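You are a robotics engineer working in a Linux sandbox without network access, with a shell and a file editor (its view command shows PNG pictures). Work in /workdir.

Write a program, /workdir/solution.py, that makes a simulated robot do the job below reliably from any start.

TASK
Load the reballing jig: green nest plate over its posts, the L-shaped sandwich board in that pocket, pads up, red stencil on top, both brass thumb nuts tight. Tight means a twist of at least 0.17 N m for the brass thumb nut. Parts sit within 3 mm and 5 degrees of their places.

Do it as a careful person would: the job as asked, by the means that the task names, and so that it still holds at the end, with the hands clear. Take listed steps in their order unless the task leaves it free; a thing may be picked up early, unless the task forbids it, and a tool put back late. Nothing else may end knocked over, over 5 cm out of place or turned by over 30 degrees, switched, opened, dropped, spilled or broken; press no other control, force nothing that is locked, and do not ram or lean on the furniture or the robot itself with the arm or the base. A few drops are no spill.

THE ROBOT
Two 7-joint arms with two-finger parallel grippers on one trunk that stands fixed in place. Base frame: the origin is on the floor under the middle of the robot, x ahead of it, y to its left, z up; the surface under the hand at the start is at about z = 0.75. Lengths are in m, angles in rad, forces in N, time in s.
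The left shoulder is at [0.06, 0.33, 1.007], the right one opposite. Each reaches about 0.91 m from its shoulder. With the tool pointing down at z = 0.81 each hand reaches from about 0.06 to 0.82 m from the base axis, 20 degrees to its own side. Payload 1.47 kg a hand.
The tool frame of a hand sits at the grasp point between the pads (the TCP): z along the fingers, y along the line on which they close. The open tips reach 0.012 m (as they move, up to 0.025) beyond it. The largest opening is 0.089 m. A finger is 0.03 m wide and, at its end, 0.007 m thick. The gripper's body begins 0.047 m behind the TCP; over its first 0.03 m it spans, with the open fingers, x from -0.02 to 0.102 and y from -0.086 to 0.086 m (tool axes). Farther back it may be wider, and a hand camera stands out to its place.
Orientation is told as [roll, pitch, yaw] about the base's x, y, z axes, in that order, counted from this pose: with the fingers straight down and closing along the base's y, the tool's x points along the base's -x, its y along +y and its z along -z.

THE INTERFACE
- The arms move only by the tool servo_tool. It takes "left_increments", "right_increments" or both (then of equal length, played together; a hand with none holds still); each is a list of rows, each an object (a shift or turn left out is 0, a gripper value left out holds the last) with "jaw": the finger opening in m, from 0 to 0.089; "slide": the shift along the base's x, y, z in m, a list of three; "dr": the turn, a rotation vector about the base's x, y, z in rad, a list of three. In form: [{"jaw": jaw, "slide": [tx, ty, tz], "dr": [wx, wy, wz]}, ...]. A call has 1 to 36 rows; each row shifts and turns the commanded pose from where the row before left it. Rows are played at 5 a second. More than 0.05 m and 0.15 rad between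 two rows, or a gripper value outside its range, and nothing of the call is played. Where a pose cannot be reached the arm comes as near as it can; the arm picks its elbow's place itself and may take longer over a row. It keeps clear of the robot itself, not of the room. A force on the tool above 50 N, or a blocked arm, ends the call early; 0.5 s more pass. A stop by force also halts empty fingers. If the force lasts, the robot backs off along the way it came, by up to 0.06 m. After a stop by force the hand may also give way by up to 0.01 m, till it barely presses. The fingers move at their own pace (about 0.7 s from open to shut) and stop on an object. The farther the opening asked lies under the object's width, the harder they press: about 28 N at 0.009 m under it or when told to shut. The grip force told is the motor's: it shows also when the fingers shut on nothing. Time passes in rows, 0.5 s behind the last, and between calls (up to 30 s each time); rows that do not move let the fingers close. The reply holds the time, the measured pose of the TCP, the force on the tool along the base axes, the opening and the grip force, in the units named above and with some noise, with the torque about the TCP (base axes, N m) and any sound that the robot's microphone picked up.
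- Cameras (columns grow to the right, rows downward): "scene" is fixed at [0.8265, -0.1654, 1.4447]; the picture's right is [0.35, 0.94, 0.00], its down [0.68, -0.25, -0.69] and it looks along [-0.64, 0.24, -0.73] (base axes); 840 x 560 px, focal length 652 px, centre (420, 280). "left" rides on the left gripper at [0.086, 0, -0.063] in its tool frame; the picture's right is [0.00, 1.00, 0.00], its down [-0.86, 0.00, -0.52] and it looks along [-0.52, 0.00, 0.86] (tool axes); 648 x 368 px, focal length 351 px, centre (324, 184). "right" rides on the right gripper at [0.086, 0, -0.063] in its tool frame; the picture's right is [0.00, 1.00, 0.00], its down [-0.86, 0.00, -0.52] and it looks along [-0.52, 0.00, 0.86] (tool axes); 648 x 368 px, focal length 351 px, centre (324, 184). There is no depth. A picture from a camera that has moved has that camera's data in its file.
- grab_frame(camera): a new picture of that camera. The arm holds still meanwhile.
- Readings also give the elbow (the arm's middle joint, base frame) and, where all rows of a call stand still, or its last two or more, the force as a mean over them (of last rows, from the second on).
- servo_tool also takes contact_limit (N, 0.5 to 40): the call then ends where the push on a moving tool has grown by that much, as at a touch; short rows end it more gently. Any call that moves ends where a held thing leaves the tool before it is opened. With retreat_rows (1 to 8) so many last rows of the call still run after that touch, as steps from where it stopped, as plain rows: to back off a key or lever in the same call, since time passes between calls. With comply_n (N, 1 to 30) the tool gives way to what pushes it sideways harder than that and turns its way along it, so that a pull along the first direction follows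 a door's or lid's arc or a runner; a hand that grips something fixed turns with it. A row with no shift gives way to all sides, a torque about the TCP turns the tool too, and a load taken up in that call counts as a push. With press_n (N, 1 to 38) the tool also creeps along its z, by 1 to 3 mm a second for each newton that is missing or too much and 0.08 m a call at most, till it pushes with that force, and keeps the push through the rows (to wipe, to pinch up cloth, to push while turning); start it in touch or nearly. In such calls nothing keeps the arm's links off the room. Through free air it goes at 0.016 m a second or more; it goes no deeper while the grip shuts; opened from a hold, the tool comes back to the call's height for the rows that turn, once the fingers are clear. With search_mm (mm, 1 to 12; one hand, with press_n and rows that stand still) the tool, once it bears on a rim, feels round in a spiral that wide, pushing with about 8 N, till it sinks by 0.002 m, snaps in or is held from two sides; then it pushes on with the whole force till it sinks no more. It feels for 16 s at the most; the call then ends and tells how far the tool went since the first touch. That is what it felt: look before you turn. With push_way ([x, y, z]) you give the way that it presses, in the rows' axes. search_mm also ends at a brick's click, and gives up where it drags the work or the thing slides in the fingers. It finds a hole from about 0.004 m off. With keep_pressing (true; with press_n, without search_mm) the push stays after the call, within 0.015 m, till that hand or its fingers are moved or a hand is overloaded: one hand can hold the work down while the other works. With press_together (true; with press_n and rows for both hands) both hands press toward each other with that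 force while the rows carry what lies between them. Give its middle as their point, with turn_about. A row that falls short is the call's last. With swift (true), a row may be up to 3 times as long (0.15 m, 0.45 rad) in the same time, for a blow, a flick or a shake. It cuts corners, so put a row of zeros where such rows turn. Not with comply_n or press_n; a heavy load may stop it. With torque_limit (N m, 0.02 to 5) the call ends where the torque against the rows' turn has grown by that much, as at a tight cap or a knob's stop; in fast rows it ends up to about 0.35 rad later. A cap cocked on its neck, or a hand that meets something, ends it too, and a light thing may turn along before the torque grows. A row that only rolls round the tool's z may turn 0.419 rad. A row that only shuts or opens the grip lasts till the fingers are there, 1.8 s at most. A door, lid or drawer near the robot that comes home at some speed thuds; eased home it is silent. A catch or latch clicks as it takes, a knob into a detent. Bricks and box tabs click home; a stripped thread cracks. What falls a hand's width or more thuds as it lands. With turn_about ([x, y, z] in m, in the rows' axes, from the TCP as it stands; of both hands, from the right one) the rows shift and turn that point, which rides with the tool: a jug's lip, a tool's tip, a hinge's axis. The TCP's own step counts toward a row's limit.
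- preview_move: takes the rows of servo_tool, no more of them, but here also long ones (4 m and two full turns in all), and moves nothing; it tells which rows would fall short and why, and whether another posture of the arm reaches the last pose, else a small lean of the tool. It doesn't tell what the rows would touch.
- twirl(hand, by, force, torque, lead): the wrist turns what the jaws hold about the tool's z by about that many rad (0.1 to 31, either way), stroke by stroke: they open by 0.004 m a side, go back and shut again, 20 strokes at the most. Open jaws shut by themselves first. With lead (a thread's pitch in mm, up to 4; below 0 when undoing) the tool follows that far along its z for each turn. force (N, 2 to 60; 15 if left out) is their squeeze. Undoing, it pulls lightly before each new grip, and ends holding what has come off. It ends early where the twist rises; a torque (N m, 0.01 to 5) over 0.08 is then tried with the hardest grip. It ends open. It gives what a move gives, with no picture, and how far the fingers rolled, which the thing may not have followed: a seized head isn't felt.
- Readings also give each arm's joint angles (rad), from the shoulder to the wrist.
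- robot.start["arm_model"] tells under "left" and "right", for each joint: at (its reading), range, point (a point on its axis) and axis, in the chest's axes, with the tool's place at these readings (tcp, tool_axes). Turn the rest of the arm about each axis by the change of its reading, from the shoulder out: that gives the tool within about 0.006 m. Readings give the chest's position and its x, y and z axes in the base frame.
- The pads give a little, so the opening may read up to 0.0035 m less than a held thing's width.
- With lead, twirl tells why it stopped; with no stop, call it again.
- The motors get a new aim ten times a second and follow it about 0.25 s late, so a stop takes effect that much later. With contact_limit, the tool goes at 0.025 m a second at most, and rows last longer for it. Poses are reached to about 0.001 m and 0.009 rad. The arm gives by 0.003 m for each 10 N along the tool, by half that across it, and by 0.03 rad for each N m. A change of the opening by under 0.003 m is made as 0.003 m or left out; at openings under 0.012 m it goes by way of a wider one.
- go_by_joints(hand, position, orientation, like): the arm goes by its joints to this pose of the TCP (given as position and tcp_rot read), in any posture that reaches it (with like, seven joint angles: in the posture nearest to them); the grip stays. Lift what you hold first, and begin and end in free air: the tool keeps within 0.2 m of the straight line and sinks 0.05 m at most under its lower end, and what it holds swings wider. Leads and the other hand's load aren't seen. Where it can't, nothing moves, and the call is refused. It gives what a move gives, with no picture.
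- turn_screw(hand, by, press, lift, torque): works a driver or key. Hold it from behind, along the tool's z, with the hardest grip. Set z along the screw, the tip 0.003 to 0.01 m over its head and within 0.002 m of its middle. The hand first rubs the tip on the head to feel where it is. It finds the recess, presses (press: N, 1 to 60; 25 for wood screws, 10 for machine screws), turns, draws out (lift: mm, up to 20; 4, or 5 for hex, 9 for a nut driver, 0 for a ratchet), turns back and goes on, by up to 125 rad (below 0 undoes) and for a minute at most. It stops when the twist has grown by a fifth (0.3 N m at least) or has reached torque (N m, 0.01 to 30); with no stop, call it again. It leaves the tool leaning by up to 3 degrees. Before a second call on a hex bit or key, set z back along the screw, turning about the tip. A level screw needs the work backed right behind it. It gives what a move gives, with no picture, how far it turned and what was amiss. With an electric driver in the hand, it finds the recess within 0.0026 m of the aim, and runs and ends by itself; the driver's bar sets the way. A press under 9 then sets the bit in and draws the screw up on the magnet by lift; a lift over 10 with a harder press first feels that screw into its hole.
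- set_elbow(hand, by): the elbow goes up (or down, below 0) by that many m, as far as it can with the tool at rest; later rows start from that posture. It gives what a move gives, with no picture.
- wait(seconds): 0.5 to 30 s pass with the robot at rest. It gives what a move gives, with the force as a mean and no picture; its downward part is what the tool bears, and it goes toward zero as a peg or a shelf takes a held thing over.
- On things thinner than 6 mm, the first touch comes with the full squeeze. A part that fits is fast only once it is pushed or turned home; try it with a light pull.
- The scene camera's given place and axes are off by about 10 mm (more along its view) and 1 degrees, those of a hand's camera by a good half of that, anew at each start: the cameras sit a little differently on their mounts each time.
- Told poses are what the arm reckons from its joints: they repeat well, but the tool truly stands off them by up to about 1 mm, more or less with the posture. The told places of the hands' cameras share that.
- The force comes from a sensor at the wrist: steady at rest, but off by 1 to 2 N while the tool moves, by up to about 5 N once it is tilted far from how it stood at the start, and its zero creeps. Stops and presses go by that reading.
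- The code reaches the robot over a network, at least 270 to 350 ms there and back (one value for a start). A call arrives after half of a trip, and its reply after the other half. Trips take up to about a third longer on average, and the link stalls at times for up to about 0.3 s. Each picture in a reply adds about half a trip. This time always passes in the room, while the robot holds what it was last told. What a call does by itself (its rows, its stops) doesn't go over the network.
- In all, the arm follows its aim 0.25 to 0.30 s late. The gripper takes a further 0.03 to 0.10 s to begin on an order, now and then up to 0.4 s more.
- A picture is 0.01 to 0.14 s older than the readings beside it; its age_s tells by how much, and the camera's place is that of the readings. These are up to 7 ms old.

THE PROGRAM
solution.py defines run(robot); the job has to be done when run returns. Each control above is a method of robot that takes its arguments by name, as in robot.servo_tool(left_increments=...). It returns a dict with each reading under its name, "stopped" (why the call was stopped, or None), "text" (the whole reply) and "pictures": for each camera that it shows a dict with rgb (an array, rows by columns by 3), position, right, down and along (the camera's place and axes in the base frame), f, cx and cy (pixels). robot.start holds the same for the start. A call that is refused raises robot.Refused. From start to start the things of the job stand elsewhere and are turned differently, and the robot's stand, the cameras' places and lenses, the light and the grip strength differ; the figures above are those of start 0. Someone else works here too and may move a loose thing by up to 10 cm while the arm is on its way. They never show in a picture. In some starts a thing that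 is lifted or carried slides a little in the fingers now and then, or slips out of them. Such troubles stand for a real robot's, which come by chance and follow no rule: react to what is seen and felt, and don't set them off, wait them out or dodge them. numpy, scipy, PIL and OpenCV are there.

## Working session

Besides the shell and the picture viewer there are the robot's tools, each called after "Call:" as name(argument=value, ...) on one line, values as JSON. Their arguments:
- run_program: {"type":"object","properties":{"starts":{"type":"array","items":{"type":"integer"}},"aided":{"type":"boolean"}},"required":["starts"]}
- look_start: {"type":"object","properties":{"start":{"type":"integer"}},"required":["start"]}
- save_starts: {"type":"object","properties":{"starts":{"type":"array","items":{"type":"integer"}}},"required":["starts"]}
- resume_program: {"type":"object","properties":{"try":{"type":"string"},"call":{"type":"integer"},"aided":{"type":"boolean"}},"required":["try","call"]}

Start 0 reads:
time: 0.0
left_position: [0.4176, 0.1997, 1.0517]
left_tcp_rot: [0.0, 0.0, 0.0]
left_contact_force: [0.0, 0.0, 0.0]
left_moment: [0.0, 0.0, 0.0]
left_grip_width: 0.0887
left_grasp_force: 0.1
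left_joint angles: [0.668, -0.349, -0.269, 2.135, -0.093, 1.346, -2.705]
left_elbow: [0.027, 0.3729, 1.2999]
right_position: [0.3659, -0.138, 1.0924]
right_tcp_rot: [0.0, 0.0, 0.002]
right_contact_force: [0.0, 0.0, 0.0]
right_moment: [0.0, 0.0, 0.0]
right_grip_width: 0.0887
right_grasp_force: 0.0
right_joint angles: [1.031, -0.428, -0.367, 2.065, -0.15, 1.48, -2.435]
right_elbow: [0.037, -0.4061, 1.2939]
chest position: [-0.0001, -0.0, 1.0071]
chest axes: [[1.0, 0.0004, 0.0], [-0.0004, 1.0, 0.0], [0.0, 0.0, 1.0]]
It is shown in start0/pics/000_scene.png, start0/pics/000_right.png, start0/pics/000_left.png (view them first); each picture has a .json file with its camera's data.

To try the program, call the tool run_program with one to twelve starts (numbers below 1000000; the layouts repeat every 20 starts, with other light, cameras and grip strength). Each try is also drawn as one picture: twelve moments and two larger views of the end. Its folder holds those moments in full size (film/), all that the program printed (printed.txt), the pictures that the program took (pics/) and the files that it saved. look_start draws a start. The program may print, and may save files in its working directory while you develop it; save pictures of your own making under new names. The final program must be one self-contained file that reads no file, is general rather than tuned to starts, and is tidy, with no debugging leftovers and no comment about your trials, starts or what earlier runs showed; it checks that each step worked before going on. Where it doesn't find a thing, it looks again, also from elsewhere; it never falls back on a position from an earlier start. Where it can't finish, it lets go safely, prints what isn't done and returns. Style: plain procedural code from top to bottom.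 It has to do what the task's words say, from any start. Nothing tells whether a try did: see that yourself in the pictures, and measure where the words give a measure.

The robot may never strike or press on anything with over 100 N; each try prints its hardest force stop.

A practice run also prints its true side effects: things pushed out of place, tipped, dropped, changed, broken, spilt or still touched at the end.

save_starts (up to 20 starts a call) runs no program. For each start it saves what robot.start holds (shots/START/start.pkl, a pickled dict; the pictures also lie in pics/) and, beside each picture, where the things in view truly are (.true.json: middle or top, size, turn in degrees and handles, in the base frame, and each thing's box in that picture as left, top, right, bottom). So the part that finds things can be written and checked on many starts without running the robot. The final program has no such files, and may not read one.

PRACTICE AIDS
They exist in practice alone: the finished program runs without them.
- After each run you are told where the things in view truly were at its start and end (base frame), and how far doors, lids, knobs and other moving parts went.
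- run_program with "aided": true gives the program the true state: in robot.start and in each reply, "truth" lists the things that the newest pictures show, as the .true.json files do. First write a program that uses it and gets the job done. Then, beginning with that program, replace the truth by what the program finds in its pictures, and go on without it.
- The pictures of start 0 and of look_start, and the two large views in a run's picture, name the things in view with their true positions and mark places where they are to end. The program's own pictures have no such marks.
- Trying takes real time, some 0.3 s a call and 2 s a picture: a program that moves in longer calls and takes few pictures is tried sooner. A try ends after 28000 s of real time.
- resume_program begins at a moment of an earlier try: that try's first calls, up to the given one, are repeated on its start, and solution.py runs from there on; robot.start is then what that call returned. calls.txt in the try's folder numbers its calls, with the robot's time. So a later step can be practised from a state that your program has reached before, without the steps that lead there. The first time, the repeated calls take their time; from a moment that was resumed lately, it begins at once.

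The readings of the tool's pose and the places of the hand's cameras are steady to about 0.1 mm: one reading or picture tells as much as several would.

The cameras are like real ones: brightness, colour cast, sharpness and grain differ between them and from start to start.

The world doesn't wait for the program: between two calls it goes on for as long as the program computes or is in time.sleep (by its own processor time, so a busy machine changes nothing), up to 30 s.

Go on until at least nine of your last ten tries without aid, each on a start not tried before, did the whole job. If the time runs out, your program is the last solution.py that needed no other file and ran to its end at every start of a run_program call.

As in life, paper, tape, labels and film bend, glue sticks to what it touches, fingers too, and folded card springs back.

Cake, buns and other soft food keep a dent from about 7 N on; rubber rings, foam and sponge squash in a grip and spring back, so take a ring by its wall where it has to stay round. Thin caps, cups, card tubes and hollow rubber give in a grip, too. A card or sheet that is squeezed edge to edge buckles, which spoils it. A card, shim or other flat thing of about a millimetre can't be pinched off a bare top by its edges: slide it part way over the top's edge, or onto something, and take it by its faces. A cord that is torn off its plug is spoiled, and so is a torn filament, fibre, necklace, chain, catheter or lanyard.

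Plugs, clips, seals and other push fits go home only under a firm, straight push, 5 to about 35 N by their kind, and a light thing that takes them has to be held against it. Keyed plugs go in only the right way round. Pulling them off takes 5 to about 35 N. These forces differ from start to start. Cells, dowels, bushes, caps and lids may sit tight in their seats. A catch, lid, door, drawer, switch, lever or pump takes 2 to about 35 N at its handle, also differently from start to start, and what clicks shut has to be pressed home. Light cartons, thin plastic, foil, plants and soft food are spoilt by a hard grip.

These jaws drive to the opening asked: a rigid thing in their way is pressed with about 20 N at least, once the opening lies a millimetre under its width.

```bash
cd /workdir; ls -laR . | head -50; cat start0/pics/*.json
```

```text
.:
total 16
drwxr-xr-x  4 agent agent 4096 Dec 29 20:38 .
drwxr-xr-x 22 root  root  4096 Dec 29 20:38 ..
drwxr-xr-x  2 agent agent 4096 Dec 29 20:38 pics
drwxr-xr-x  3 agent agent 4096 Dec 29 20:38 start0

./pics:
total 8
drwxr-xr-x 2 agent agent 4096 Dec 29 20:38 .
drwxr-xr-x 4 agent agent 4096 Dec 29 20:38 ..

./start0:
total 12
drwxr-xr-x 3 agent agent 4096 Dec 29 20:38 .
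drwxr-xr-x 4 agent agent 4096 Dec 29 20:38 ..
drwxr-xr-x 2 agent agent 4096 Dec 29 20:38 pics

./start0/pics:
total 1196
drwxr-xr-x 2 agent agent   4096 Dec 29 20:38 .
drwxr-xr-x 3 agent agent   4096 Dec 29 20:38 ..
-rw-r--r-- 1 agent agent    195 Jan  1  1970 000_left.json
-rw-r--r-- 1 agent agent 311385 Jan  1  1970 000_left.png
-rw-r--r-- 1 agent agent    197 Jan  1  1970 000_right.json
-rw-r--r-- 1 agent agent 322492 Jan  1  1970 000_right.png
-rw-r--r-- 1 agent agent    198 Jan  1  1970 000_scene.json
-rw-r--r-- 1 agent agent 562431 Jan  1  1970 000_scene.png
{"position": [0.3316, 0.1983, 1.1155], "right": [-0.0009, 1.0, 0.0001], "down": [0.8561, 0.0008, 0.5167], "along": [0.5167, 0.0006, -0.8561], "f": 351.3, "cx": 324.0, "cy": 184.0, "age_s": 0.088}{"position": [0.2806, -0.1386, 1.1552], "right": [-0.0025, 1.0, -0.0004], "down": [0.8562, 0.0023, 0.5167], "along": [0.5167, 0.0009, -0.8562], "f": 351.3, "cx": 324.0, "cy": 184.0, "age_s": 0.097}{"position": [0.8265, -0.1654, 1.4447], "right": [0.3497, 0.9368, 0.0], "down": [0.6797, -0.2537, -0.6882], "along": [-0.6447, 0.2407, -0.7255], "f": 651.5, "cx": 420.0, "cy": 280.0, "age_s": 0.077}
```

View /workdir/start0/pics/000_scene.png

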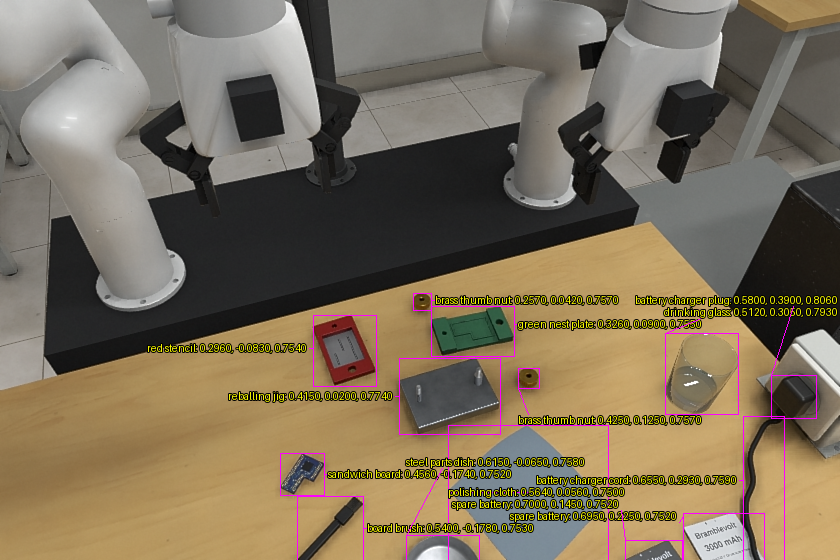

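View /workdir/start0/pics/000_right.png

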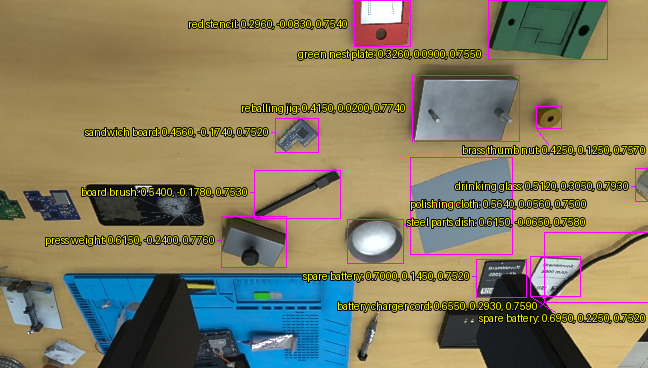

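View /workdir/start0/pics/000_left.png

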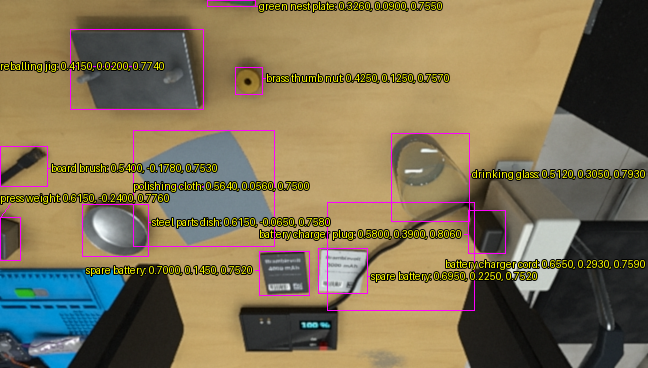

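Call:
save_starts(starts=[0,1,2,3,4,5,6,7,8,9,10,11,12,13,14,15,16,17,18,19])

```text
shots/0: start.pkl, pics/000_scene.true.json, pics/000_right.true.json, pics/000_left.true.json
shots/1: start.pkl, pics/000_scene.true.json, pics/000_right.true.json, pics/000_left.true.json
shots/2: start.pkl, pics/000_scene.true.json, pics/000_right.true.json, pics/000_left.true.json
shots/3: start.pkl, pics/000_scene.true.json, pics/000_right.true.json, pics/000_left.true.json
shots/4: start.pkl, pics/000_scene.true.json, pics/000_right.true.json, pics/000_left.true.json
shots/5: start.pkl, pics/000_scene.true.json, pics/000_right.true.json, pics/000_left.true.json
shots/6: start.pkl, pics/000_scene.true.json, pics/000_right.true.json, pics/000_left.true.json
shots/7: start.pkl, pics/000_scene.true.json, pics/000_right.true.json, pics/000_left.true.json
shots/8: start.pkl, pics/000_scene.true.json, pics/000_right.true.json, pics/000_left.true.json
shots/9: start.pkl, pics/000_scene.true.json, pics/000_right.true.json, pics/000_left.true.json
shots/10: start.pkl, pics/000_scene.true.json, pics/000_right.true.json, pics/000_left.true.json
shots/11: start.pkl, pics/000_scene.true.json, pics/000_right.true.json, pics/000_left.true.json
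shots/12: start.pkl, pics/000_scene.true.json, pics/000_right.true.json, pics/000_left.true.json
shots/13: start.pkl, pics/000_scene.true.json, pics/000_right.true.json, pics/000_left.true.json
shots/14: start.pkl, pics/000_scene.true.json, pics/000_right.true.json, pics/000_left.true.json
shots/15: start.pkl, pics/000_scene.true.json, pics/000_right.true.json, pics/000_left.true.json
shots/16: start.pkl, pics/000_scene.true.json, pics/000_right.true.json, pics/000_left.true.json
shots/17: start.pkl, pics/000_scene.true.json, pics/000_right.true.json, pics/000_left.true.json
shots/18: start.pkl, pics/000_scene.true.json, pics/000_right.true.json, pics/000_left.true.json
shots/19: start.pkl, pics/000_scene.true.json, pics/000_right.true.json, pics/000_left.true.json
```

```bash
cd /workdir; ls -R shots | head -40; nproc; free -g; python3 -c "import cv2,scipy,numpy;print(cv2.__version__,scipy.__version__,numpy.__version__)"; python3 --version
```

```text
shots:
0
1
10
11
12
13
14
15
16
17
18
19
2
3
4
5
6
7
8
9

shots/0:
pics
start.pkl

shots/0/pics:
000_left.json
000_left.png
000_left.true.json
000_right.json
000_right.png
000_right.true.json
000_scene.json
000_scene.png
000_scene.true.json

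shots/1:
pics
start.pkl
2
               total        used        free      shared  buff/cache   available
Mem:               3           0           3           0           0           3
Swap:              0           0           0
4.12.0 1.16.1 2.3.5
Python 3.13.15
```

```bash
cd /workdir; cat shots/0/pics/000_scene.true.json; echo; python3 -c "
import pickle
s=pickle.load(open('shots/0/start.pkl','rb'))
for k,v in s.items():
    if k=='pictures':
        for c,p in v.items(): print(c,{a:(b if a!='rgb' else b.shape) for a,b in p.items()})
    else: print(k,repr(v))
"
```

```text
{"time_s": 0.0, "things": [{"name": "green nest plate", "centre": [0.326, 0.09, 0.755], "size": [0.1, 0.056, 0.011], "yaw": -95.0, "tilt": 0, "foot_top_z": [0.75, 0.761], "box": [431, 306, 514, 356]}, {"name": "sandwich board", "centre": [0.456, -0.174, 0.752], "size": [0.046, 0.03, 0.005], "yaw": -45.0, "tilt": 0, "foot_top_z": [0.75, 0.755], "box": [280, 453, 324, 495]}, {"name": "red stencil", "centre": [0.296, -0.083, 0.754], "size": [0.1, 0.056, 0.008], "yaw": -177.0, "tilt": 0, "foot_top_z": [0.75, 0.758], "box": [313, 315, 376, 386]}, {"name": "brass thumb nut", "centre": [0.257, 0.042, 0.757], "size": [0.024, 0.024, 0.014], "yaw": -71.0, "tilt": 0, "foot_top_z": [0.75, 0.764], "box": [413, 293, 431, 310]}, {"name": "brass thumb nut", "centre": [0.425, 0.125, 0.757], "size": [0.024, 0.024, 0.014], "yaw": 32.0, "tilt": 0, "foot_top_z": [0.75, 0.764], "box": [518, 368, 539, 388]}, {"name": "drinking glass", "centre": [0.512, 0.305, 0.793], "size": [0.064, 0.062, 0.085], "yaw": 90.0, "tilt": 0, "foot_top_z": [0.75, 0.835], "box": [665, 333, 738, 414]}, {"name": "reballing jig", "centre": [0.415, 0.02, 0.774], "size": [0.106, 0.074, 0.047], "yaw": -90.0, "tilt": 0, "foot_top_z": [0.75, 0.797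], "box": [399, 358, 500, 434]}, {"name": "battery charger plug", "centre": [0.58, 0.39, 0.806], "size": [0.036, 0.04, 0.043], "yaw": 0.0, "tilt": 90, "foot_top_z": [0.786, 0.826], "box": [771, 375, 816, 418]}, {"name": "polishing cloth", "centre": [0.564, 0.056, 0.75], "corners": [[0.482, 0.096, 0.751], [0.528, -0.024, 0.75], [0.649, 0.016, 0.751], [0.603, 0.136, 0.75]], "top_z": 0.751, "own_corners": [[0.649, 0.016, 0.751], [0.603, 0.136, 0.75], [0.482, 0.096, 0.751], [0.528, -0.024, 0.75]], "lies_open": 1.0, "box": [448, 425, 608, 560]}, {"name": "board brush", "centre": [0.54, -0.178, 0.753], "size": [0.132, 0.014, 0.007], "yaw": 121.0, "tilt": 0, "foot_top_z": [0.75, 0.757], "box": [297, 496, 363, 560]}, {"name": "battery charger cord", "centre": [0.655, 0.293, 0.759], "corners": [[0.579, 0.371, 0.756], [0.767, 0.207, 0.757], [0.767, 0.207, 0.757], [0.582, 0.382, 0.755]], "top_z": 0.776, "box": [743, 416, 784, 560]}, {"name": "spare battery", "centre": [0.695, 0.225, 0.752], "size": [0.062, 0.079, 0.005], "yaw": 86.0, "tilt": 0, "foot_top_z": [0.75, 0.755], "box": [683, 513, 764, 560]}, {"name": "spare battery", "centre": [0.7, 0.145, 0.752], "size": [0.062, 0.079, 0.005], "yaw": 93.0, "tilt": 0, "foot_top_z": [0.75, 0.755], "box": [625, 540, 682, 560]}, {"name": "press weight", "centre": [0.615, -0.24, 0.776], "size": [0.08, 0.048, 0.052], "yaw": 66.0, "tilt": 0, "foot_top_z": [0.75, 0.802]}, {"name": "steel parts dish", "centre": [0.615, -0.065, 0.758], "size": [0.08, 0.078, 0.015], "yaw": 90.0, "tilt": 0, "foot_top_z": [0.75, 0.765], "box": [406, 535, 479, 560]}]}
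stopped None
text 'time: 0.0\nleft_position: [0.4176, 0.1997, 1.0517]\nleft_tcp_rot: [0.0, 0.0, 0.0]\nleft_contact_force: [0.0, 0.0, 0.0]\nleft_moment: [0.0, 0.0, 0.0]\nleft_grip_width: 0.0887\nleft_grasp_force: 0.1\nleft_joint angles: [0.668, -0.349, -0.269, 2.135, -0.093, 1.346, -2.705]\nleft_elbow: [0.027, 0.3729, 1.2999]\nright_position: [0.3659, -0.138, 1.0924]\nright_tcp_rot: [0.0, 0.0, 0.002]\nright_contact_force: [0.0, 0.0, 0.0]\nright_moment: [0.0, 0.0, 0.0]\nright_grip_width: 0.0887\nright_grasp_force: 0.0\nright_joint angles: [1.031, -0.428, -0.367, 2.065, -0.15, 1.48, -2.435]\nright_elbow: [0.037, -0.4061, 1.2939]\nchest position: [-0.0001, -0.0, 1.0071]\nchest axes: [[1.0, 0.0004, 0.0], [-0.0004, 1.0, 0.0], [0.0, 0.0, 1.0]]'
time 0.0
left_position [0.4176, 0.1997, 1.0517]
left_tcp_rot [0.0, 0.0, 0.0]
left_contact_force [0.0, 0.0, 0.0]
left_moment [0.0, 0.0, 0.0]
left_grip_width 0.0887
left_grasp_force 0.1
left_joint angles [0.668, -0.349, -0.269, 2.135, -0.093, 1.346, -2.705]
left_elbow [0.027, 0.3729, 1.2999]
right_position [0.3659, -0.138, 1.0924]
right_tcp_rot [0.0, 0.0, 0.002]
right_contact_force [0.0, 0.0, 0.0]
right_moment [0.0, 0.0, 0.0]
right_grip_width 0.0887
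right_grasp_force 0.0
right_joint angles [1.031, -0.428, -0.367, 2.065, -0.15, 1.48, -2.435]
right_elbow [0.037, -0.4061, 1.2939]
chest position [-0.0001, -0.0, 1.0071]
chest axes [[1.0, 0.0004, 0.0], [-0.0004, 1.0, 0.0], [0.0, 0.0, 1.0]]
scene {'position': array([ 0.8265, -0.1654,  1.4447]), 'right': array([0.3497, 0.9368, 0.    ]), 'down': array([ 0.6797, -0.2537, -0.6882]), 'along': array([-0.6447,  0.2407, -0.7255]), 'f': 651.5, 'cx': 420.0, 'cy': 280.0, 'age_s': 0.077, 'rgb': (560, 840, 3)}
right {'position': array([ 0.2806, -0.1386,  1.1552]), 'right': array([-2.5e-03,  1.0e+00, -4.0e-04]), 'down': array([0.8562, 0.0023, 0.5167]), 'along': array([ 0.5167,  0.0009, -0.8562]), 'f': 351.3, 'cx': 324.0, 'cy': 184.0, 'age_s': 0.097, 'rgb': (368, 648, 3)}
left {'position': array([0.3316, 0.1983, 1.1155]), 'right': array([-9.e-04,  1.e+00,  1.e-04]), 'down': array([8.561e-01, 8.000e-04, 5.167e-01]), 'along': array([ 5.167e-01,  6.000e-04, -8.561e-01]), 'f': 351.3, 'cx': 324.0, 'cy': 184.0, 'age_s': 0.088, 'rgb': (368, 648, 3)}
arm_model {'left': {'at': [0.66846, -0.34872, -0.26843, 2.13419, -0.0932, 1.34495, -2.70509], 'range': [[-3.05433, 3.05433], [-2.02458, 2.05949], [-3.05433, 3.05433], [-0.05236, 3.15905], [-3.05433, 3.05433], [-1.65806, 3.10669], [-3.05433, 3.05433]], 'point': [[0.06, 0.33, 0.0], [0.06, 0.33, 0.0], [-0.0186, 0.392, 0.2754], [0.0274, 0.3735, 0.2927], [0.3487, 0.2317, 0.2913], [0.3487, 0.2317, 0.2913], [0.4176, 0.1995, 0.1944]], 'axis': [[0.0, 0.0, -1.0], [0.6197, 0.7848, 0.0], [0.2681, -0.2117, -0.9398], [0.4018, 0.9112, -0.0906], [-0.8834, 0.4118, 0.2235], [0.4225, 0.9064, 0.0], [-0.0004, 0.0002, 1.0]], 'slides': [False, False, False, False, False, False, False], 'tcp': [0.4176, 0.1995, 0.0446], 'tool_axes': [[-1.0, -0.0003, -0.0004], [-0.0003, 1.0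, -0.0002], [0.0004, -0.0002, -1.0]]}, 'right': {'at': [1.03097, -0.42743, -0.36582, 2.06525, -0.14957, 1.47969, -2.43439], 'range': [[-3.05433, 3.05433], [-2.02458, 2.05949], [-3.05433, 3.05433], [-0.05236, 3.15905], [-3.05433, 3.05433], [-1.65806, 3.10669], [-3.05433, 3.05433]], 'point': [[0.06, -0.33, 0.0], [0.06, -0.33, 0.0], [-0.0024, -0.4342, 0.2666], [0.0366, -0.4056, 0.287], [0.3083, -0.1877, 0.332], [0.3083, -0.1877, 0.332], [0.366, -0.1382, 0.235]], 'axis': [[0.0, 0.0, 1.0], [-0.8578, 0.5141, 0.0], [-0.2131, -0.3555, 0.9101], [-0.6336, 0.7593, 0.1483], [0.7558, 0.6485, -0.0913], [-0.6512, 0.7589, -0.0002], [-0.0001, -0.0004, -1.0]], 'slides': [False, False, False, False, False, False, False], 'tcp': [0.3659, -0.1383, 0.0852], 'tool_axes': [[-1.0, -0.002, 0.0001], [-0.002, 1.0, -0.0004], [-0.0001, -0.0004, -1.0]]}}
```

Call:
look_start(start=1)

```text
time: 0.0
left_position: [0.4664, 0.2299, 0.9969]
left_tcp_rot: [0.002, 0.0, 0.002]
left_contact_force: [0.0, 0.0, 0.0]
left_moment: [0.0, 0.0, 0.0]
left_grip_width: 0.0888
left_grasp_force: 0.2
left_joint angles: [1.395, -0.389, -1.016, 2.142, -0.351, 1.234, -2.604]
left_elbow: [0.0889, 0.422, 1.2892]
right_position: [0.3755, -0.1115, 1.0706]
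right_tcp_rot: [0.0, 0.0, 0.002]
right_contact_force: [0.0, 0.0, 0.0]
right_moment: [0.0, 0.0, 0.0]
right_grip_width: 0.0888
right_grasp_force: 0.2
right_joint angles: [0.838, -0.33, -0.194, 2.07, -0.063, 1.396, -2.477]
right_elbow: [0.0371, -0.3709, 1.3011]
chest position: [-0.0, -0.0002, 1.007]
chest axes: [[1.0, 0.0004, 0.0], [-0.0004, 1.0, 0.0], [0.0, 0.0, 1.0]]
pictures: runs/002_start1/pics/000_scene.png, runs/002_start1/pics/000_right.png, runs/002_start1/pics/000_left.png
```

```bash
cd /workdir; python3 -c "
import json,pickle
for s in range(20):
    seen={}
    for c in ['scene','left','right']:
        for t in json.load(open(f'shots/{s}/pics/000_{c}.true.json'))['things']:
            seen[(t['name'],tuple(t.get('centre',[0])))]=t
    st=pickle.load(open(f'shots/{s}/start.pkl','rb'))
    print('---',s,st['left_position'],st['right_position'],st['pictures']['scene']['position'],st['pictures']['scene']['f'],st['pictures']['left']['f'],st['pictures']['right']['f'])
    for t in seen.values():
        if any(k in t['name'] for k in ['nest','sandw','stencil','nut','jig']): print('  ',t['name'],t['centre'],t['size'],t['yaw'],t['tilt'],t['foot_top_z'], {k:v for k,v in t.items() if k not in ['name','centre','size','yaw','tilt','foot_top_z','box']})
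    print('   others:',[(t['name'],t['centre'][:2]) for t in seen.values() if not any(k in t['name'] for k in ['nest','sandw','stencil','nut','jig'])])
"
```

```text
--- 0 [0.4176, 0.1997, 1.0517] [0.3659, -0.138, 1.0924] [ 0.8265 -0.1654  1.4447] 651.5 351.3 351.3
   green nest plate [0.326, 0.09, 0.755] [0.1, 0.056, 0.011] -95.0 0 [0.75, 0.761] {}
   sandwich board [0.456, -0.174, 0.752] [0.046, 0.03, 0.005] -45.0 0 [0.75, 0.755] {}
   red stencil [0.296, -0.083, 0.754] [0.1, 0.056, 0.008] -177.0 0 [0.75, 0.758] {}
   brass thumb nut [0.257, 0.042, 0.757] [0.024, 0.024, 0.014] -71.0 0 [0.75, 0.764] {}
   brass thumb nut [0.425, 0.125, 0.757] [0.024, 0.024, 0.014] 32.0 0 [0.75, 0.764] {}
   reballing jig [0.415, 0.02, 0.774] [0.106, 0.074, 0.047] -90.0 0 [0.75, 0.797] {}
   others: [('drinking glass', [0.512, 0.305]), ('battery charger plug', [0.58, 0.39]), ('polishing cloth', [0.564, 0.056]), ('board brush', [0.54, -0.178]), ('battery charger cord', [0.655, 0.293]), ('spare battery', [0.695, 0.225]), ('spare battery', [0.7, 0.145]), ('press weight', [0.615, -0.24]), ('steel parts dish', [0.615, -0.065])]
--- 1 [0.4664, 0.2299, 0.9969] [0.3755, -0.1115, 1.0706] [ 0.8938 -0.3298  1.4061] 656.8 351.3 351.3
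   green nest plate [0.377, 0.17, 0.755] [0.1, 0.056, 0.011] 15.0 0 [0.75, 0.761] {}
   sandwich board [0.482, 0.176, 0.752] [0.046, 0.03, 0.005] 120.0 0 [0.75, 0.755] {}
   red stencil [0.471, -0.241, 0.754] [0.1, 0.056, 0.008] -10.0 0 [0.75, 0.758] {}
   brass thumb nut [0.406, -0.098, 0.757] [0.024, 0.024, 0.014] -179.0 0 [0.75, 0.764] {}
   brass thumb nut [0.322, 0.01, 0.757] [0.024, 0.024, 0.014] -49.0 0 [0.75, 0.764] {}
   reballing jig [0.465, 0.02, 0.774] [0.106, 0.074, 0.047] -90.0 0 [0.75, 0.797] {}
   others: [('drinking glass', [0.562, 0.305]), ('battery charger plug', [0.63, 0.39]), ('polishing cloth', [0.614, 0.056]), ('battery charger cord', [0.705, 0.293]), ('spare battery', [0.745, 0.225]), ('spare battery', [0.75, 0.145]), ('board brush', [0.59, -0.178]), ('steel parts dish', [0.665, -0.065]), ('press weight', [0.665, -0.24])]
--- 2 [0.4269, 0.1785, 1.0211] [0.4281, -0.1745, 1.0196] [ 0.9023 -0.1363  1.4599] 697.4 351.3 351.3
   green nest plate [0.476, 0.181, 0.755] [0.1, 0.056, 0.011] -111.0 0 [0.75, 0.761] {}
   sandwich board [0.37, 0.189, 0.752] [0.046, 0.03, 0.005] 103.0 0 [0.75, 0.755] {}
   red stencil [0.502, -0.194, 0.754] [0.1, 0.056, 0.008] 90.0 0 [0.75, 0.758] {}
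   brass thumb nut [0.339, -0.103, 0.757] [0.024, 0.024, 0.014] -175.0 0 [0.75, 0.764] {}
   brass thumb nut [0.44, -0.092, 0.757] [0.024, 0.024, 0.014] 5.0 0 [0.75, 0.764] {}
   reballing jig [0.465, 0.02, 0.774] [0.106, 0.074, 0.047] -90.0 0 [0.75, 0.797] {}
   others: [('drinking glass', [0.562, 0.305]), ('board brush', [0.59, -0.178]), ('polishing cloth', [0.614, 0.056]), ('press weight', [0.665, -0.24]), ('battery charger plug', [0.63, 0.39]), ('steel parts dish', [0.665, -0.065]), ('old phone screen', [0.61, -0.385]), ('battery charger cord', [0.705, 0.293]), ('spare battery', [0.745, 0.225]), ('spare battery', [0.75, 0.145])]
--- 3 [0.4749, 0.2446, 1.0084] [0.4127, -0.2099, 1.0574] [ 0.7341 -0.0534  1.5397] 702.9 351.3 351.3
   green nest plate [0.43, 0.154, 0.755] [0.1, 0.056, 0.011] 65.0 0 [0.75, 0.761] {}
   sandwich board [0.25, -0.017, 0.752] [0.046, 0.03, 0.005] -69.0 0 [0.75, 0.755] {}
   red stencil [0.274, -0.132, 0.754] [0.1, 0.056, 0.008] -104.0 0 [0.75, 0.758] {}
   brass thumb nut [0.435, -0.194, 0.757] [0.024, 0.024, 0.014] -160.0 0 [0.75, 0.764] {}
   brass thumb nut [0.315, 0.141, 0.757] [0.024, 0.024, 0.014] -83.0 0 [0.75, 0.764] {}
   reballing jig [0.415, 0.02, 0.774] [0.106, 0.074, 0.047] -90.0 0 [0.75, 0.797] {}
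   others: [('drinking glass', [0.512, 0.305]), ('battery charger plug', [0.58, 0.39]), ('battery charger cord', [0.655, 0.293]), ('board brush', [0.54, -0.178]), ('polishing cloth', [0.564, 0.056]), ('spare battery', [0.695, 0.225]), ('spare battery', [0.7, 0.145]), ('press weight', [0.615, -0.24]), ('old phone screen', [0.56, -0.385]), ('steel parts dish', [0.615, -0.065])]
--- 4 [0.4628, 0.0243, 1.0971] [0.4263, -0.4837, 1.043] [ 0.8094 -0.5988  1.3881] 640.3 351.3 351.3
   green nest plate [0.457, 0.094, 0.755] [0.1, 0.056, 0.011] 30.0 0 [0.75, 0.761] {}
   sandwich board [0.506, -0.346, 0.752] [0.046, 0.03, 0.005] -140.0 0 [0.75, 0.755] {}
   red stencil [0.414, -0.196, 0.754] [0.1, 0.056, 0.008] -11.0 0 [0.75, 0.758] {}
   brass thumb nut [0.358, -0.078, 0.757] [0.024, 0.024, 0.014] 27.0 0 [0.75, 0.764] {}
   brass thumb nut [0.408, -0.366, 0.757] [0.024, 0.024, 0.014] -59.0 0 [0.75, 0.764] {}
   reballing jig [0.465, -0.08, 0.774] [0.106, 0.074, 0.047] -90.0 0 [0.75, 0.797] {}
   others: [('old phone screen', [0.61, -0.485]), ('logic board', [0.61, -0.615]), ('drinking glass', [0.562, 0.205]), ('polishing cloth', [0.614, -0.044]), ('board brush', [0.59, -0.278]), ('press weight', [0.665, -0.34]), ('logic board', [0.61, -0.69]), ('battery charger plug', [0.63, 0.29]), ('yellow spudger', [0.76, -0.453]), ('steel parts dish', [0.665, -0.165])]
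--- 5 [0.4359, 0.1555, 1.0632] [0.4069, -0.2211, 1.0322] [ 0.7871 -0.4331  1.4918] 628.6 351.3 351.3
   green nest plate [0.618, 0.205, 0.755] [0.1, 0.056, 0.011] 124.0 0 [0.75, 0.761] {}
   sandwich board [0.587, -0.018, 0.752] [0.046, 0.03, 0.005] -135.0 0 [0.75, 0.755] {}
   red stencil [0.667, -0.13, 0.754] [0.1, 0.056, 0.008] -5.0 0 [0.75, 0.758] {}
   brass thumb nut [0.641, -0.224, 0.757] [0.024, 0.024, 0.014] 81.0 0 [0.75, 0.764] {}
   brass thumb nut [0.58, 0.11, 0.757] [0.024, 0.024, 0.014] -68.0 0 [0.75, 0.764] {}
   reballing jig [0.715, 0.02, 0.774] [0.106, 0.074, 0.047] -90.0 0 [0.75, 0.797] {}
   others: []
--- 6 [0.4082, 0.3899, 1.0239] [0.3895, -0.0403, 1.0729] [0.7048 0.4844 1.4277] 681.7 351.3 351.3
   green nest plate [0.443, 0.245, 0.755] [0.1, 0.056, 0.011] 89.0 0 [0.75, 0.761] {}
   sandwich board [0.286, 0.195, 0.752] [0.046, 0.03, 0.005] 62.0 0 [0.75, 0.755] {}
   red stencil [0.334, -0.064, 0.754] [0.1, 0.056, 0.008] 137.0 0 [0.75, 0.758] {}
   brass thumb nut [0.366, 0.217, 0.757] [0.024, 0.024, 0.014] -18.0 0 [0.75, 0.764] {}
   brass thumb nut [0.326, 0.086, 0.757] [0.024, 0.024, 0.014] -120.0 0 [0.75, 0.764] {}
   reballing jig [0.415, 0.07, 0.774] [0.106, 0.074, 0.047] -90.0 0 [0.75, 0.797] {}
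   others: [('drinking glass', [0.512, 0.355]), ('battery charger plug', [0.58, 0.44]), ('board brush', [0.54, -0.128]), ('battery charger cord', [0.655, 0.343]), ('steel parts dish', [0.615, -0.015]), ('polishing cloth', [0.564, 0.106]), ('press weight', [0.615, -0.19]), ('spare battery', [0.695, 0.275]), ('spare battery', [0.7, 0.195])]
--- 7 [0.4499, 0.109, 1.0284] [0.388, -0.2528, 1.1013] [1.0026 0.1039 1.3118] 769.3 351.3 351.3
   green nest plate [0.408, 0.198, 0.755] [0.1, 0.056, 0.011] -148.0 0 [0.75, 0.761] {}
   sandwich board [0.355, 0.042, 0.752] [0.046, 0.03, 0.005] 143.0 0 [0.75, 0.755] {}
   red stencil [0.449, -0.235, 0.754] [0.1, 0.056, 0.008] 92.0 0 [0.75, 0.758] {}
   brass thumb nut [0.514, -0.194, 0.757] [0.024, 0.024, 0.014] -122.0 0 [0.75, 0.764] {}
   brass thumb nut [0.401, -0.098, 0.757] [0.024, 0.024, 0.014] -64.0 0 [0.75, 0.764] {}
   reballing jig [0.515, 0.02, 0.774] [0.106, 0.074, 0.047] -90.0 0 [0.75, 0.797] {}
   others: [('drinking glass', [0.612, 0.305]), ('polishing cloth', [0.664, 0.057]), ('steel parts dish', [0.715, -0.065]), ('battery charger plug', [0.68, 0.39]), ('board brush', [0.64, -0.178]), ('battery charger cord', [0.755, 0.293]), ('spare battery', [0.8, 0.145])]
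--- 8 [0.4422, 0.1364, 1.0522] [0.4274, -0.2741, 1.0364] [-0.1525 -0.4221  1.4464] 769.3 351.3 351.3
   green nest plate [0.503, 0.067, 0.755] [0.1, 0.056, 0.011] -102.0 0 [0.75, 0.761] {}
   sandwich board [0.363, -0.042, 0.752] [0.046, 0.03, 0.005] 28.0 0 [0.75, 0.755] {}
   red stencil [0.411, -0.281, 0.754] [0.1, 0.056, 0.008] 62.0 0 [0.75, 0.758] {}
   brass thumb nut [0.329, -0.154, 0.757] [0.024, 0.024, 0.014] 112.0 0 [0.75, 0.764] {}
   brass thumb nut [0.429, 0.099, 0.757] [0.024, 0.024, 0.014] -158.0 0 [0.75, 0.764] {}
   reballing jig [0.465, -0.08, 0.774] [0.106, 0.074, 0.047] -90.0 0 [0.75, 0.797] {}
   others: [('drinking glass', [0.562, 0.205]), ('board brush', [0.59, -0.278]), ('battery charger plug', [0.63, 0.29]), ('press weight', [0.665, -0.34]), ('steel parts dish', [0.665, -0.165]), ('polishing cloth', [0.614, -0.044]), ('battery charger cord', [0.705, 0.193]), ('old phone screen', [0.61, -0.485]), ('top right small parts cabinet drawer', [0.465, 0.495]), ('spare battery', [0.745, 0.125])]
--- 9 [0.4692, 0.2558, 1.0152] [0.4398, -0.146, 1.0427] [0.8283 0.0086 1.492 ] 769.2 351.3 351.3
   green nest plate [0.348, 0.18, 0.755] [0.1, 0.056, 0.011] 83.0 0 [0.75, 0.761] {}
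   sandwich board [0.263, 0.089, 0.752] [0.046, 0.03, 0.005] -102.0 0 [0.75, 0.755] {}
   red stencil [0.396, -0.213, 0.754] [0.1, 0.056, 0.008] -31.0 0 [0.75, 0.758] {}
   brass thumb nut [0.32, 0.038, 0.757] [0.024, 0.024, 0.014] -180.0 0 [0.75, 0.764] {}
   brass thumb nut [0.27, -0.086, 0.757] [0.024, 0.024, 0.014] 35.0 0 [0.75, 0.764] {}
   reballing jig [0.415, 0.02, 0.774] [0.106, 0.074, 0.047] -90.0 0 [0.75, 0.797] {}
   others: [('drinking glass', [0.512, 0.305]), ('battery charger plug', [0.58, 0.39]), ('board brush', [0.54, -0.178]), ('battery charger cord', [0.655, 0.293]), ('press weight', [0.615, -0.24]), ('polishing cloth', [0.564, 0.056]), ('steel parts dish', [0.615, -0.065]), ('spare battery', [0.695, 0.225]), ('spare battery', [0.7, 0.145]), ('old phone screen', [0.56, -0.385])]
--- 10 [0.441, 0.415, 1.006] [0.4605, -0.0474, 0.9977] [ 0.7251 -0.819   1.5125] 769.3 351.3 351.3
   green nest plate [0.436, 0.23, 0.755] [0.1, 0.056, 0.011] 107.0 0 [0.75, 0.761] {}
   sandwich board [0.321, -0.143, 0.752] [0.046, 0.03, 0.005] 32.0 0 [0.75, 0.755] {}
   red stencil [0.365, 0.026, 0.754] [0.1, 0.056, 0.008] -91.0 0 [0.75, 0.758] {}
   brass thumb nut [0.294, 0.226, 0.757] [0.024, 0.024, 0.014] -35.0 0 [0.75, 0.764] {}
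   brass thumb nut [0.512, 0.243, 0.757] [0.024, 0.024, 0.014] 151.0 0 [0.75, 0.764] {}
   reballing jig [0.465, 0.07, 0.774] [0.106, 0.074, 0.047] -90.0 0 [0.75, 0.797] {}
   others: [('drinking glass', [0.562, 0.355]), ('battery charger plug', [0.63, 0.44]), ('top right small parts cabinet drawer', [0.465, 0.645]), ('board brush', [0.59, -0.128]), ('steel parts dish', [0.665, -0.015]), ('second right small parts cabinet drawer', [0.465, 0.645]), ('polishing cloth', [0.614, 0.106]), ('press weight', [0.665, -0.19]), ('battery charger cord', [0.705, 0.343]), ('third right small parts cabinet drawer', [0.465, 0.645])]
--- 11 [0.3596, 0.2912, 1.1007] [0.382, -0.0829, 1.0956] [1.201  0.3751 1.5692] 769.3 351.3 351.3
   green nest plate [0.462, 0.298, 0.755] [0.1, 0.056, 0.011] 86.0 0 [0.75, 0.761] {}
   sandwich board [0.364, 0.102, 0.752] [0.046, 0.03, 0.005] -41.0 0 [0.75, 0.755] {}
   red stencil [0.402, -0.121, 0.754] [0.1, 0.056, 0.008] -120.0 0 [0.75, 0.758] {}
   brass thumb nut [0.433, 0.105, 0.757] [0.024, 0.024, 0.014] -131.0 0 [0.75, 0.764] {}
   brass thumb nut [0.472, 0.0, 0.757] [0.024, 0.024, 0.014] -43.0 0 [0.75, 0.764] {}
   reballing jig [0.515, 0.12, 0.774] [0.106, 0.074, 0.047] -90.0 0 [0.75, 0.797] {}
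   others: [('drinking glass', [0.612, 0.405]), ('board brush', [0.64, -0.078])]
--- 12 [0.3864, 0.0644, 1.0706] [0.3841, -0.2586, 1.0595] [ 1.0291 -0.1241  1.3107] 769.3 351.3 351.3
   green nest plate [0.493, 0.147, 0.755] [0.1, 0.056, 0.011] -162.0 0 [0.75, 0.761] {}
   sandwich board [0.366, 0.001, 0.752] [0.046, 0.03, 0.005] 12.0 0 [0.75, 0.755] {}
   red stencil [0.45, -0.314, 0.754] [0.1, 0.056, 0.008] -1.0 0 [0.75, 0.758] {}
   brass thumb nut [0.514, -0.223, 0.757] [0.024, 0.024, 0.014] -26.0 0 [0.75, 0.764] {}
   brass thumb nut [0.432, -0.001, 0.757] [0.024, 0.024, 0.014] -33.0 0 [0.75, 0.764] {}
   reballing jig [0.515, -0.03, 0.774] [0.106, 0.074, 0.047] -90.0 0 [0.75, 0.797] {}
   others: [('board brush', [0.64, -0.228]), ('drinking glass', [0.612, 0.255]), ('polishing cloth', [0.664, 0.007]), ('press weight', [0.715, -0.29])]
--- 13 [0.4189, 0.1974, 1.0876] [0.4432, -0.1338, 1.0217] [ 0.1845 -0.6431  1.318 ] 764.7 351.3 351.3
   green nest plate [0.397, 0.24, 0.755] [0.1, 0.056, 0.011] 162.0 0 [0.75, 0.761] {}
   sandwich board [0.39, 0.131, 0.752] [0.046, 0.03, 0.005] -76.0 0 [0.75, 0.755] {}
   red stencil [0.419, -0.151, 0.754] [0.1, 0.056, 0.008] 6.0 0 [0.75, 0.758] {}
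   brass thumb nut [0.291, -0.071, 0.757] [0.024, 0.024, 0.014] 155.0 0 [0.75, 0.764] {}
   brass thumb nut [0.317, -0.002, 0.757] [0.024, 0.024, 0.014] 36.0 0 [0.75, 0.764] {}
   reballing jig [0.465, 0.07, 0.774] [0.106, 0.074, 0.047] -90.0 0 [0.75, 0.797] {}
   others: [('board brush', [0.59, -0.128]), ('press weight', [0.665, -0.19]), ('steel parts dish', [0.665, -0.015]), ('drinking glass', [0.562, 0.355]), ('old phone screen', [0.61, -0.335]), ('polishing cloth', [0.614, 0.106]), ('battery charger plug', [0.63, 0.44]), ('blunt opening shim', [0.787, -0.181]), ('yellow spudger', [0.76, -0.303])]
--- 14 [0.405, 0.2235, 1.0695] [0.4294, -0.1728, 1.0477] [ 0.875  -0.0548  1.4404] 765.7 351.3 351.3
   green nest plate [0.398, 0.174, 0.755] [0.1, 0.056, 0.011] -113.0 0 [0.75, 0.761] {}
   sandwich board [0.286, -0.022, 0.752] [0.046, 0.03, 0.005] -44.0 0 [0.75, 0.755] {}
   red stencil [0.438, -0.213, 0.754] [0.1, 0.056, 0.008] -89.0 0 [0.75, 0.758] {}
   brass thumb nut [0.363, -0.078, 0.757] [0.024, 0.024, 0.014] -148.0 0 [0.75, 0.764] {}
   brass thumb nut [0.306, 0.162, 0.757] [0.024, 0.024, 0.014] 108.0 0 [0.75, 0.764] {}
   reballing jig [0.415, 0.02, 0.774] [0.106, 0.074, 0.047] -90.0 0 [0.75, 0.797] {}
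   others: [('drinking glass', [0.512, 0.305]), ('board brush', [0.54, -0.178]), ('press weight', [0.615, -0.24]), ('battery charger plug', [0.58, 0.39]), ('steel parts dish', [0.615, -0.065]), ('old phone screen', [0.56, -0.385]), ('polishing cloth', [0.564, 0.056]), ('battery charger cord', [0.655, 0.293]), ('blunt opening shim', [0.737, -0.23]), ('spare battery', [0.695, 0.225])]
--- 15 [0.4568, 0.0743, 1.0495] [0.4443, -0.2402, 1.0664] [-0.0615 -0.4569  1.488 ] 769.3 351.3 351.3
   green nest plate [0.329, 0.099, 0.755] [0.1, 0.056, 0.011] 126.0 0 [0.75, 0.761] {}
   sandwich board [0.452, 0.086, 0.752] [0.046, 0.03, 0.005] -160.0 0 [0.75, 0.755] {}
   red stencil [0.296, -0.233, 0.754] [0.1, 0.056, 0.008] -160.0 0 [0.75, 0.758] {}
   brass thumb nut [0.267, -0.064, 0.757] [0.024, 0.024, 0.014] -111.0 0 [0.75, 0.764] {}
   brass thumb nut [0.391, -0.164, 0.757] [0.024, 0.024, 0.014] 62.0 0 [0.75, 0.764] {}
   reballing jig [0.415, -0.03, 0.774] [0.106, 0.074, 0.047] -90.0 0 [0.75, 0.797] {}
   others: [('drinking glass', [0.512, 0.255]), ('polishing cloth', [0.564, 0.006]), ('board brush', [0.54, -0.228]), ('press weight', [0.615, -0.29]), ('battery charger plug', [0.58, 0.34]), ('steel parts dish', [0.615, -0.115]), ('spare battery', [0.7, 0.095]), ('old phone screen', [0.56, -0.435]), ('battery charger cord', [0.655, 0.243]), ('spare battery', [0.695, 0.175])]
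--- 16 [0.4426, 0.136, 1.0478] [0.5517, -0.3122, 0.9954] [ 0.9785 -0.0837  1.3542] 769.3 351.3 351.3
   green nest plate [0.394, 0.141, 0.755] [0.1, 0.056, 0.011] -161.0 0 [0.75, 0.761] {}
   sandwich board [0.37, -0.008, 0.752] [0.046, 0.03, 0.005] 66.0 0 [0.75, 0.755] {}
   red stencil [0.461, -0.214, 0.754] [0.1, 0.056, 0.008] -132.0 0 [0.75, 0.758] {}
   brass thumb nut [0.36, -0.074, 0.757] [0.024, 0.024, 0.014] -160.0 0 [0.75, 0.764] {}
   brass thumb nut [0.346, -0.129, 0.757] [0.024, 0.024, 0.014] 116.0 0 [0.75, 0.764] {}
   reballing jig [0.465, -0.03, 0.774] [0.106, 0.074, 0.047] -90.0 0 [0.75, 0.797] {}
   others: [('press weight', [0.665, -0.29]), ('board brush', [0.59, -0.228]), ('old phone screen', [0.61, -0.435]), ('drinking glass', [0.562, 0.255]), ('yellow spudger', [0.76, -0.403]), ('steel parts dish', [0.665, -0.115]), ('plastic pry card', [0.766, -0.403]), ('blunt opening shim', [0.787, -0.281]), ('logic board', [0.61, -0.565]), ('right mat lid', [0.765, -0.474])]
--- 17 [0.4144, 0.2062, 1.0645] [0.3739, -0.1178, 1.0997] [0.7188 0.002  1.5502] 708.3 351.3 351.3
   green nest plate [0.437, 0.254, 0.755] [0.1, 0.056, 0.011] -82.0 0 [0.75, 0.761] {}
   sandwich board [0.271, 0.21, 0.752] [0.046, 0.03, 0.005] -165.0 0 [0.75, 0.755] {}
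   red stencil [0.32, -0.162, 0.754] [0.1, 0.056, 0.008] 17.0 0 [0.75, 0.758] {}
   brass thumb nut [0.312, 0.04, 0.757] [0.024, 0.024, 0.014] -157.0 0 [0.75, 0.764] {}
   brass thumb nut [0.446, -0.081, 0.757] [0.024, 0.024, 0.014] 77.0 0 [0.75, 0.764] {}
   reballing jig [0.415, 0.07, 0.774] [0.106, 0.074, 0.047] -90.0 0 [0.75, 0.797] {}
   others: [('drinking glass', [0.512, 0.355]), ('polishing cloth', [0.564, 0.106]), ('battery charger plug', [0.58, 0.44]), ('board brush', [0.54, -0.128]), ('battery charger cord', [0.655, 0.343]), ('press weight', [0.615, -0.19]), ('spare battery', [0.7, 0.195]), ('spare battery', [0.695, 0.275]), ('steel parts dish', [0.615, -0.015])]
--- 18 [0.3876, 0.2529, 1.0849] [0.4437, -0.1323, 1.001] [ 1.0474 -0.0583  1.7864] 769.3 351.3 351.3
   green nest plate [0.351, 0.171, 0.755] [0.1, 0.056, 0.011] -100.0 0 [0.75, 0.761] {}
   sandwich board [0.47, -0.194, 0.752] [0.046, 0.03, 0.005] -67.0 0 [0.75, 0.755] {}
   red stencil [0.451, -0.107, 0.754] [0.1, 0.056, 0.008] 10.0 0 [0.75, 0.758] {}
   brass thumb nut [0.428, 0.211, 0.757] [0.024, 0.024, 0.014] 47.0 0 [0.75, 0.764] {}
   brass thumb nut [0.488, 0.164, 0.757] [0.024, 0.024, 0.014] -126.0 0 [0.75, 0.764] {}
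   reballing jig [0.465, 0.07, 0.774] [0.106, 0.074, 0.047] -90.0 0 [0.75, 0.797] {}
   others: [('board brush', [0.59, -0.128]), ('press weight', [0.665, -0.19]), ('steel parts dish', [0.665, -0.015]), ('drinking glass', [0.562, 0.355]), ('old phone screen', [0.61, -0.335]), ('polishing cloth', [0.614, 0.106]), ('battery charger plug', [0.63, 0.44]), ('blunt opening shim', [0.787, -0.181]), ('yellow spudger', [0.76, -0.303]), ('plastic pry card', [0.766, -0.303])]
--- 19 [0.4303, 0.1716, 1.0042] [0.3695, -0.1306, 1.1008] [ 1.3837 -0.5162  1.4912] 769.3 351.3 351.3
   green nest plate [0.691, 0.187, 0.755] [0.1, 0.056, 0.011] -103.0 0 [0.75, 0.761] {}
   sandwich board [0.609, 0.197, 0.752] [0.046, 0.03, 0.005] 149.0 0 [0.75, 0.755] {}
   red stencil [0.653, -0.225, 0.754] [0.1, 0.056, 0.008] 174.0 0 [0.75, 0.758] {}
   brass thumb nut [0.612, 0.065, 0.757] [0.024, 0.024, 0.014] -150.0 0 [0.75, 0.764] {}
   brass thumb nut [0.578, -0.059, 0.757] [0.024, 0.024, 0.014] 77.0 0 [0.75, 0.764] {}
   reballing jig [0.715, 0.02, 0.774] [0.106, 0.074, 0.047] -90.0 0 [0.75, 0.797] {}
   others: []
```

```bash
cd /workdir; mkdir -p v; python3 -c "
import pickle,cv2,numpy as np
for g in range(5):
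    ims=[]
    for s in range(4*g,4*g+4):
        st=pickle.load(open(f'shots/{s}/start.pkl','rb'))
        im=st['pictures']['scene']['rgb'][:,:,::-1].copy()
        cv2.putText(im,str(s),(10,30),0,1,(0,0,255),2)
        ims.append(im)
    cv2.imwrite(f'v/sc{g}.png',np.vstack([np.hstack(ims[:2]),np.hstack(ims[2:])]))
"
```

```text
(no output)
```

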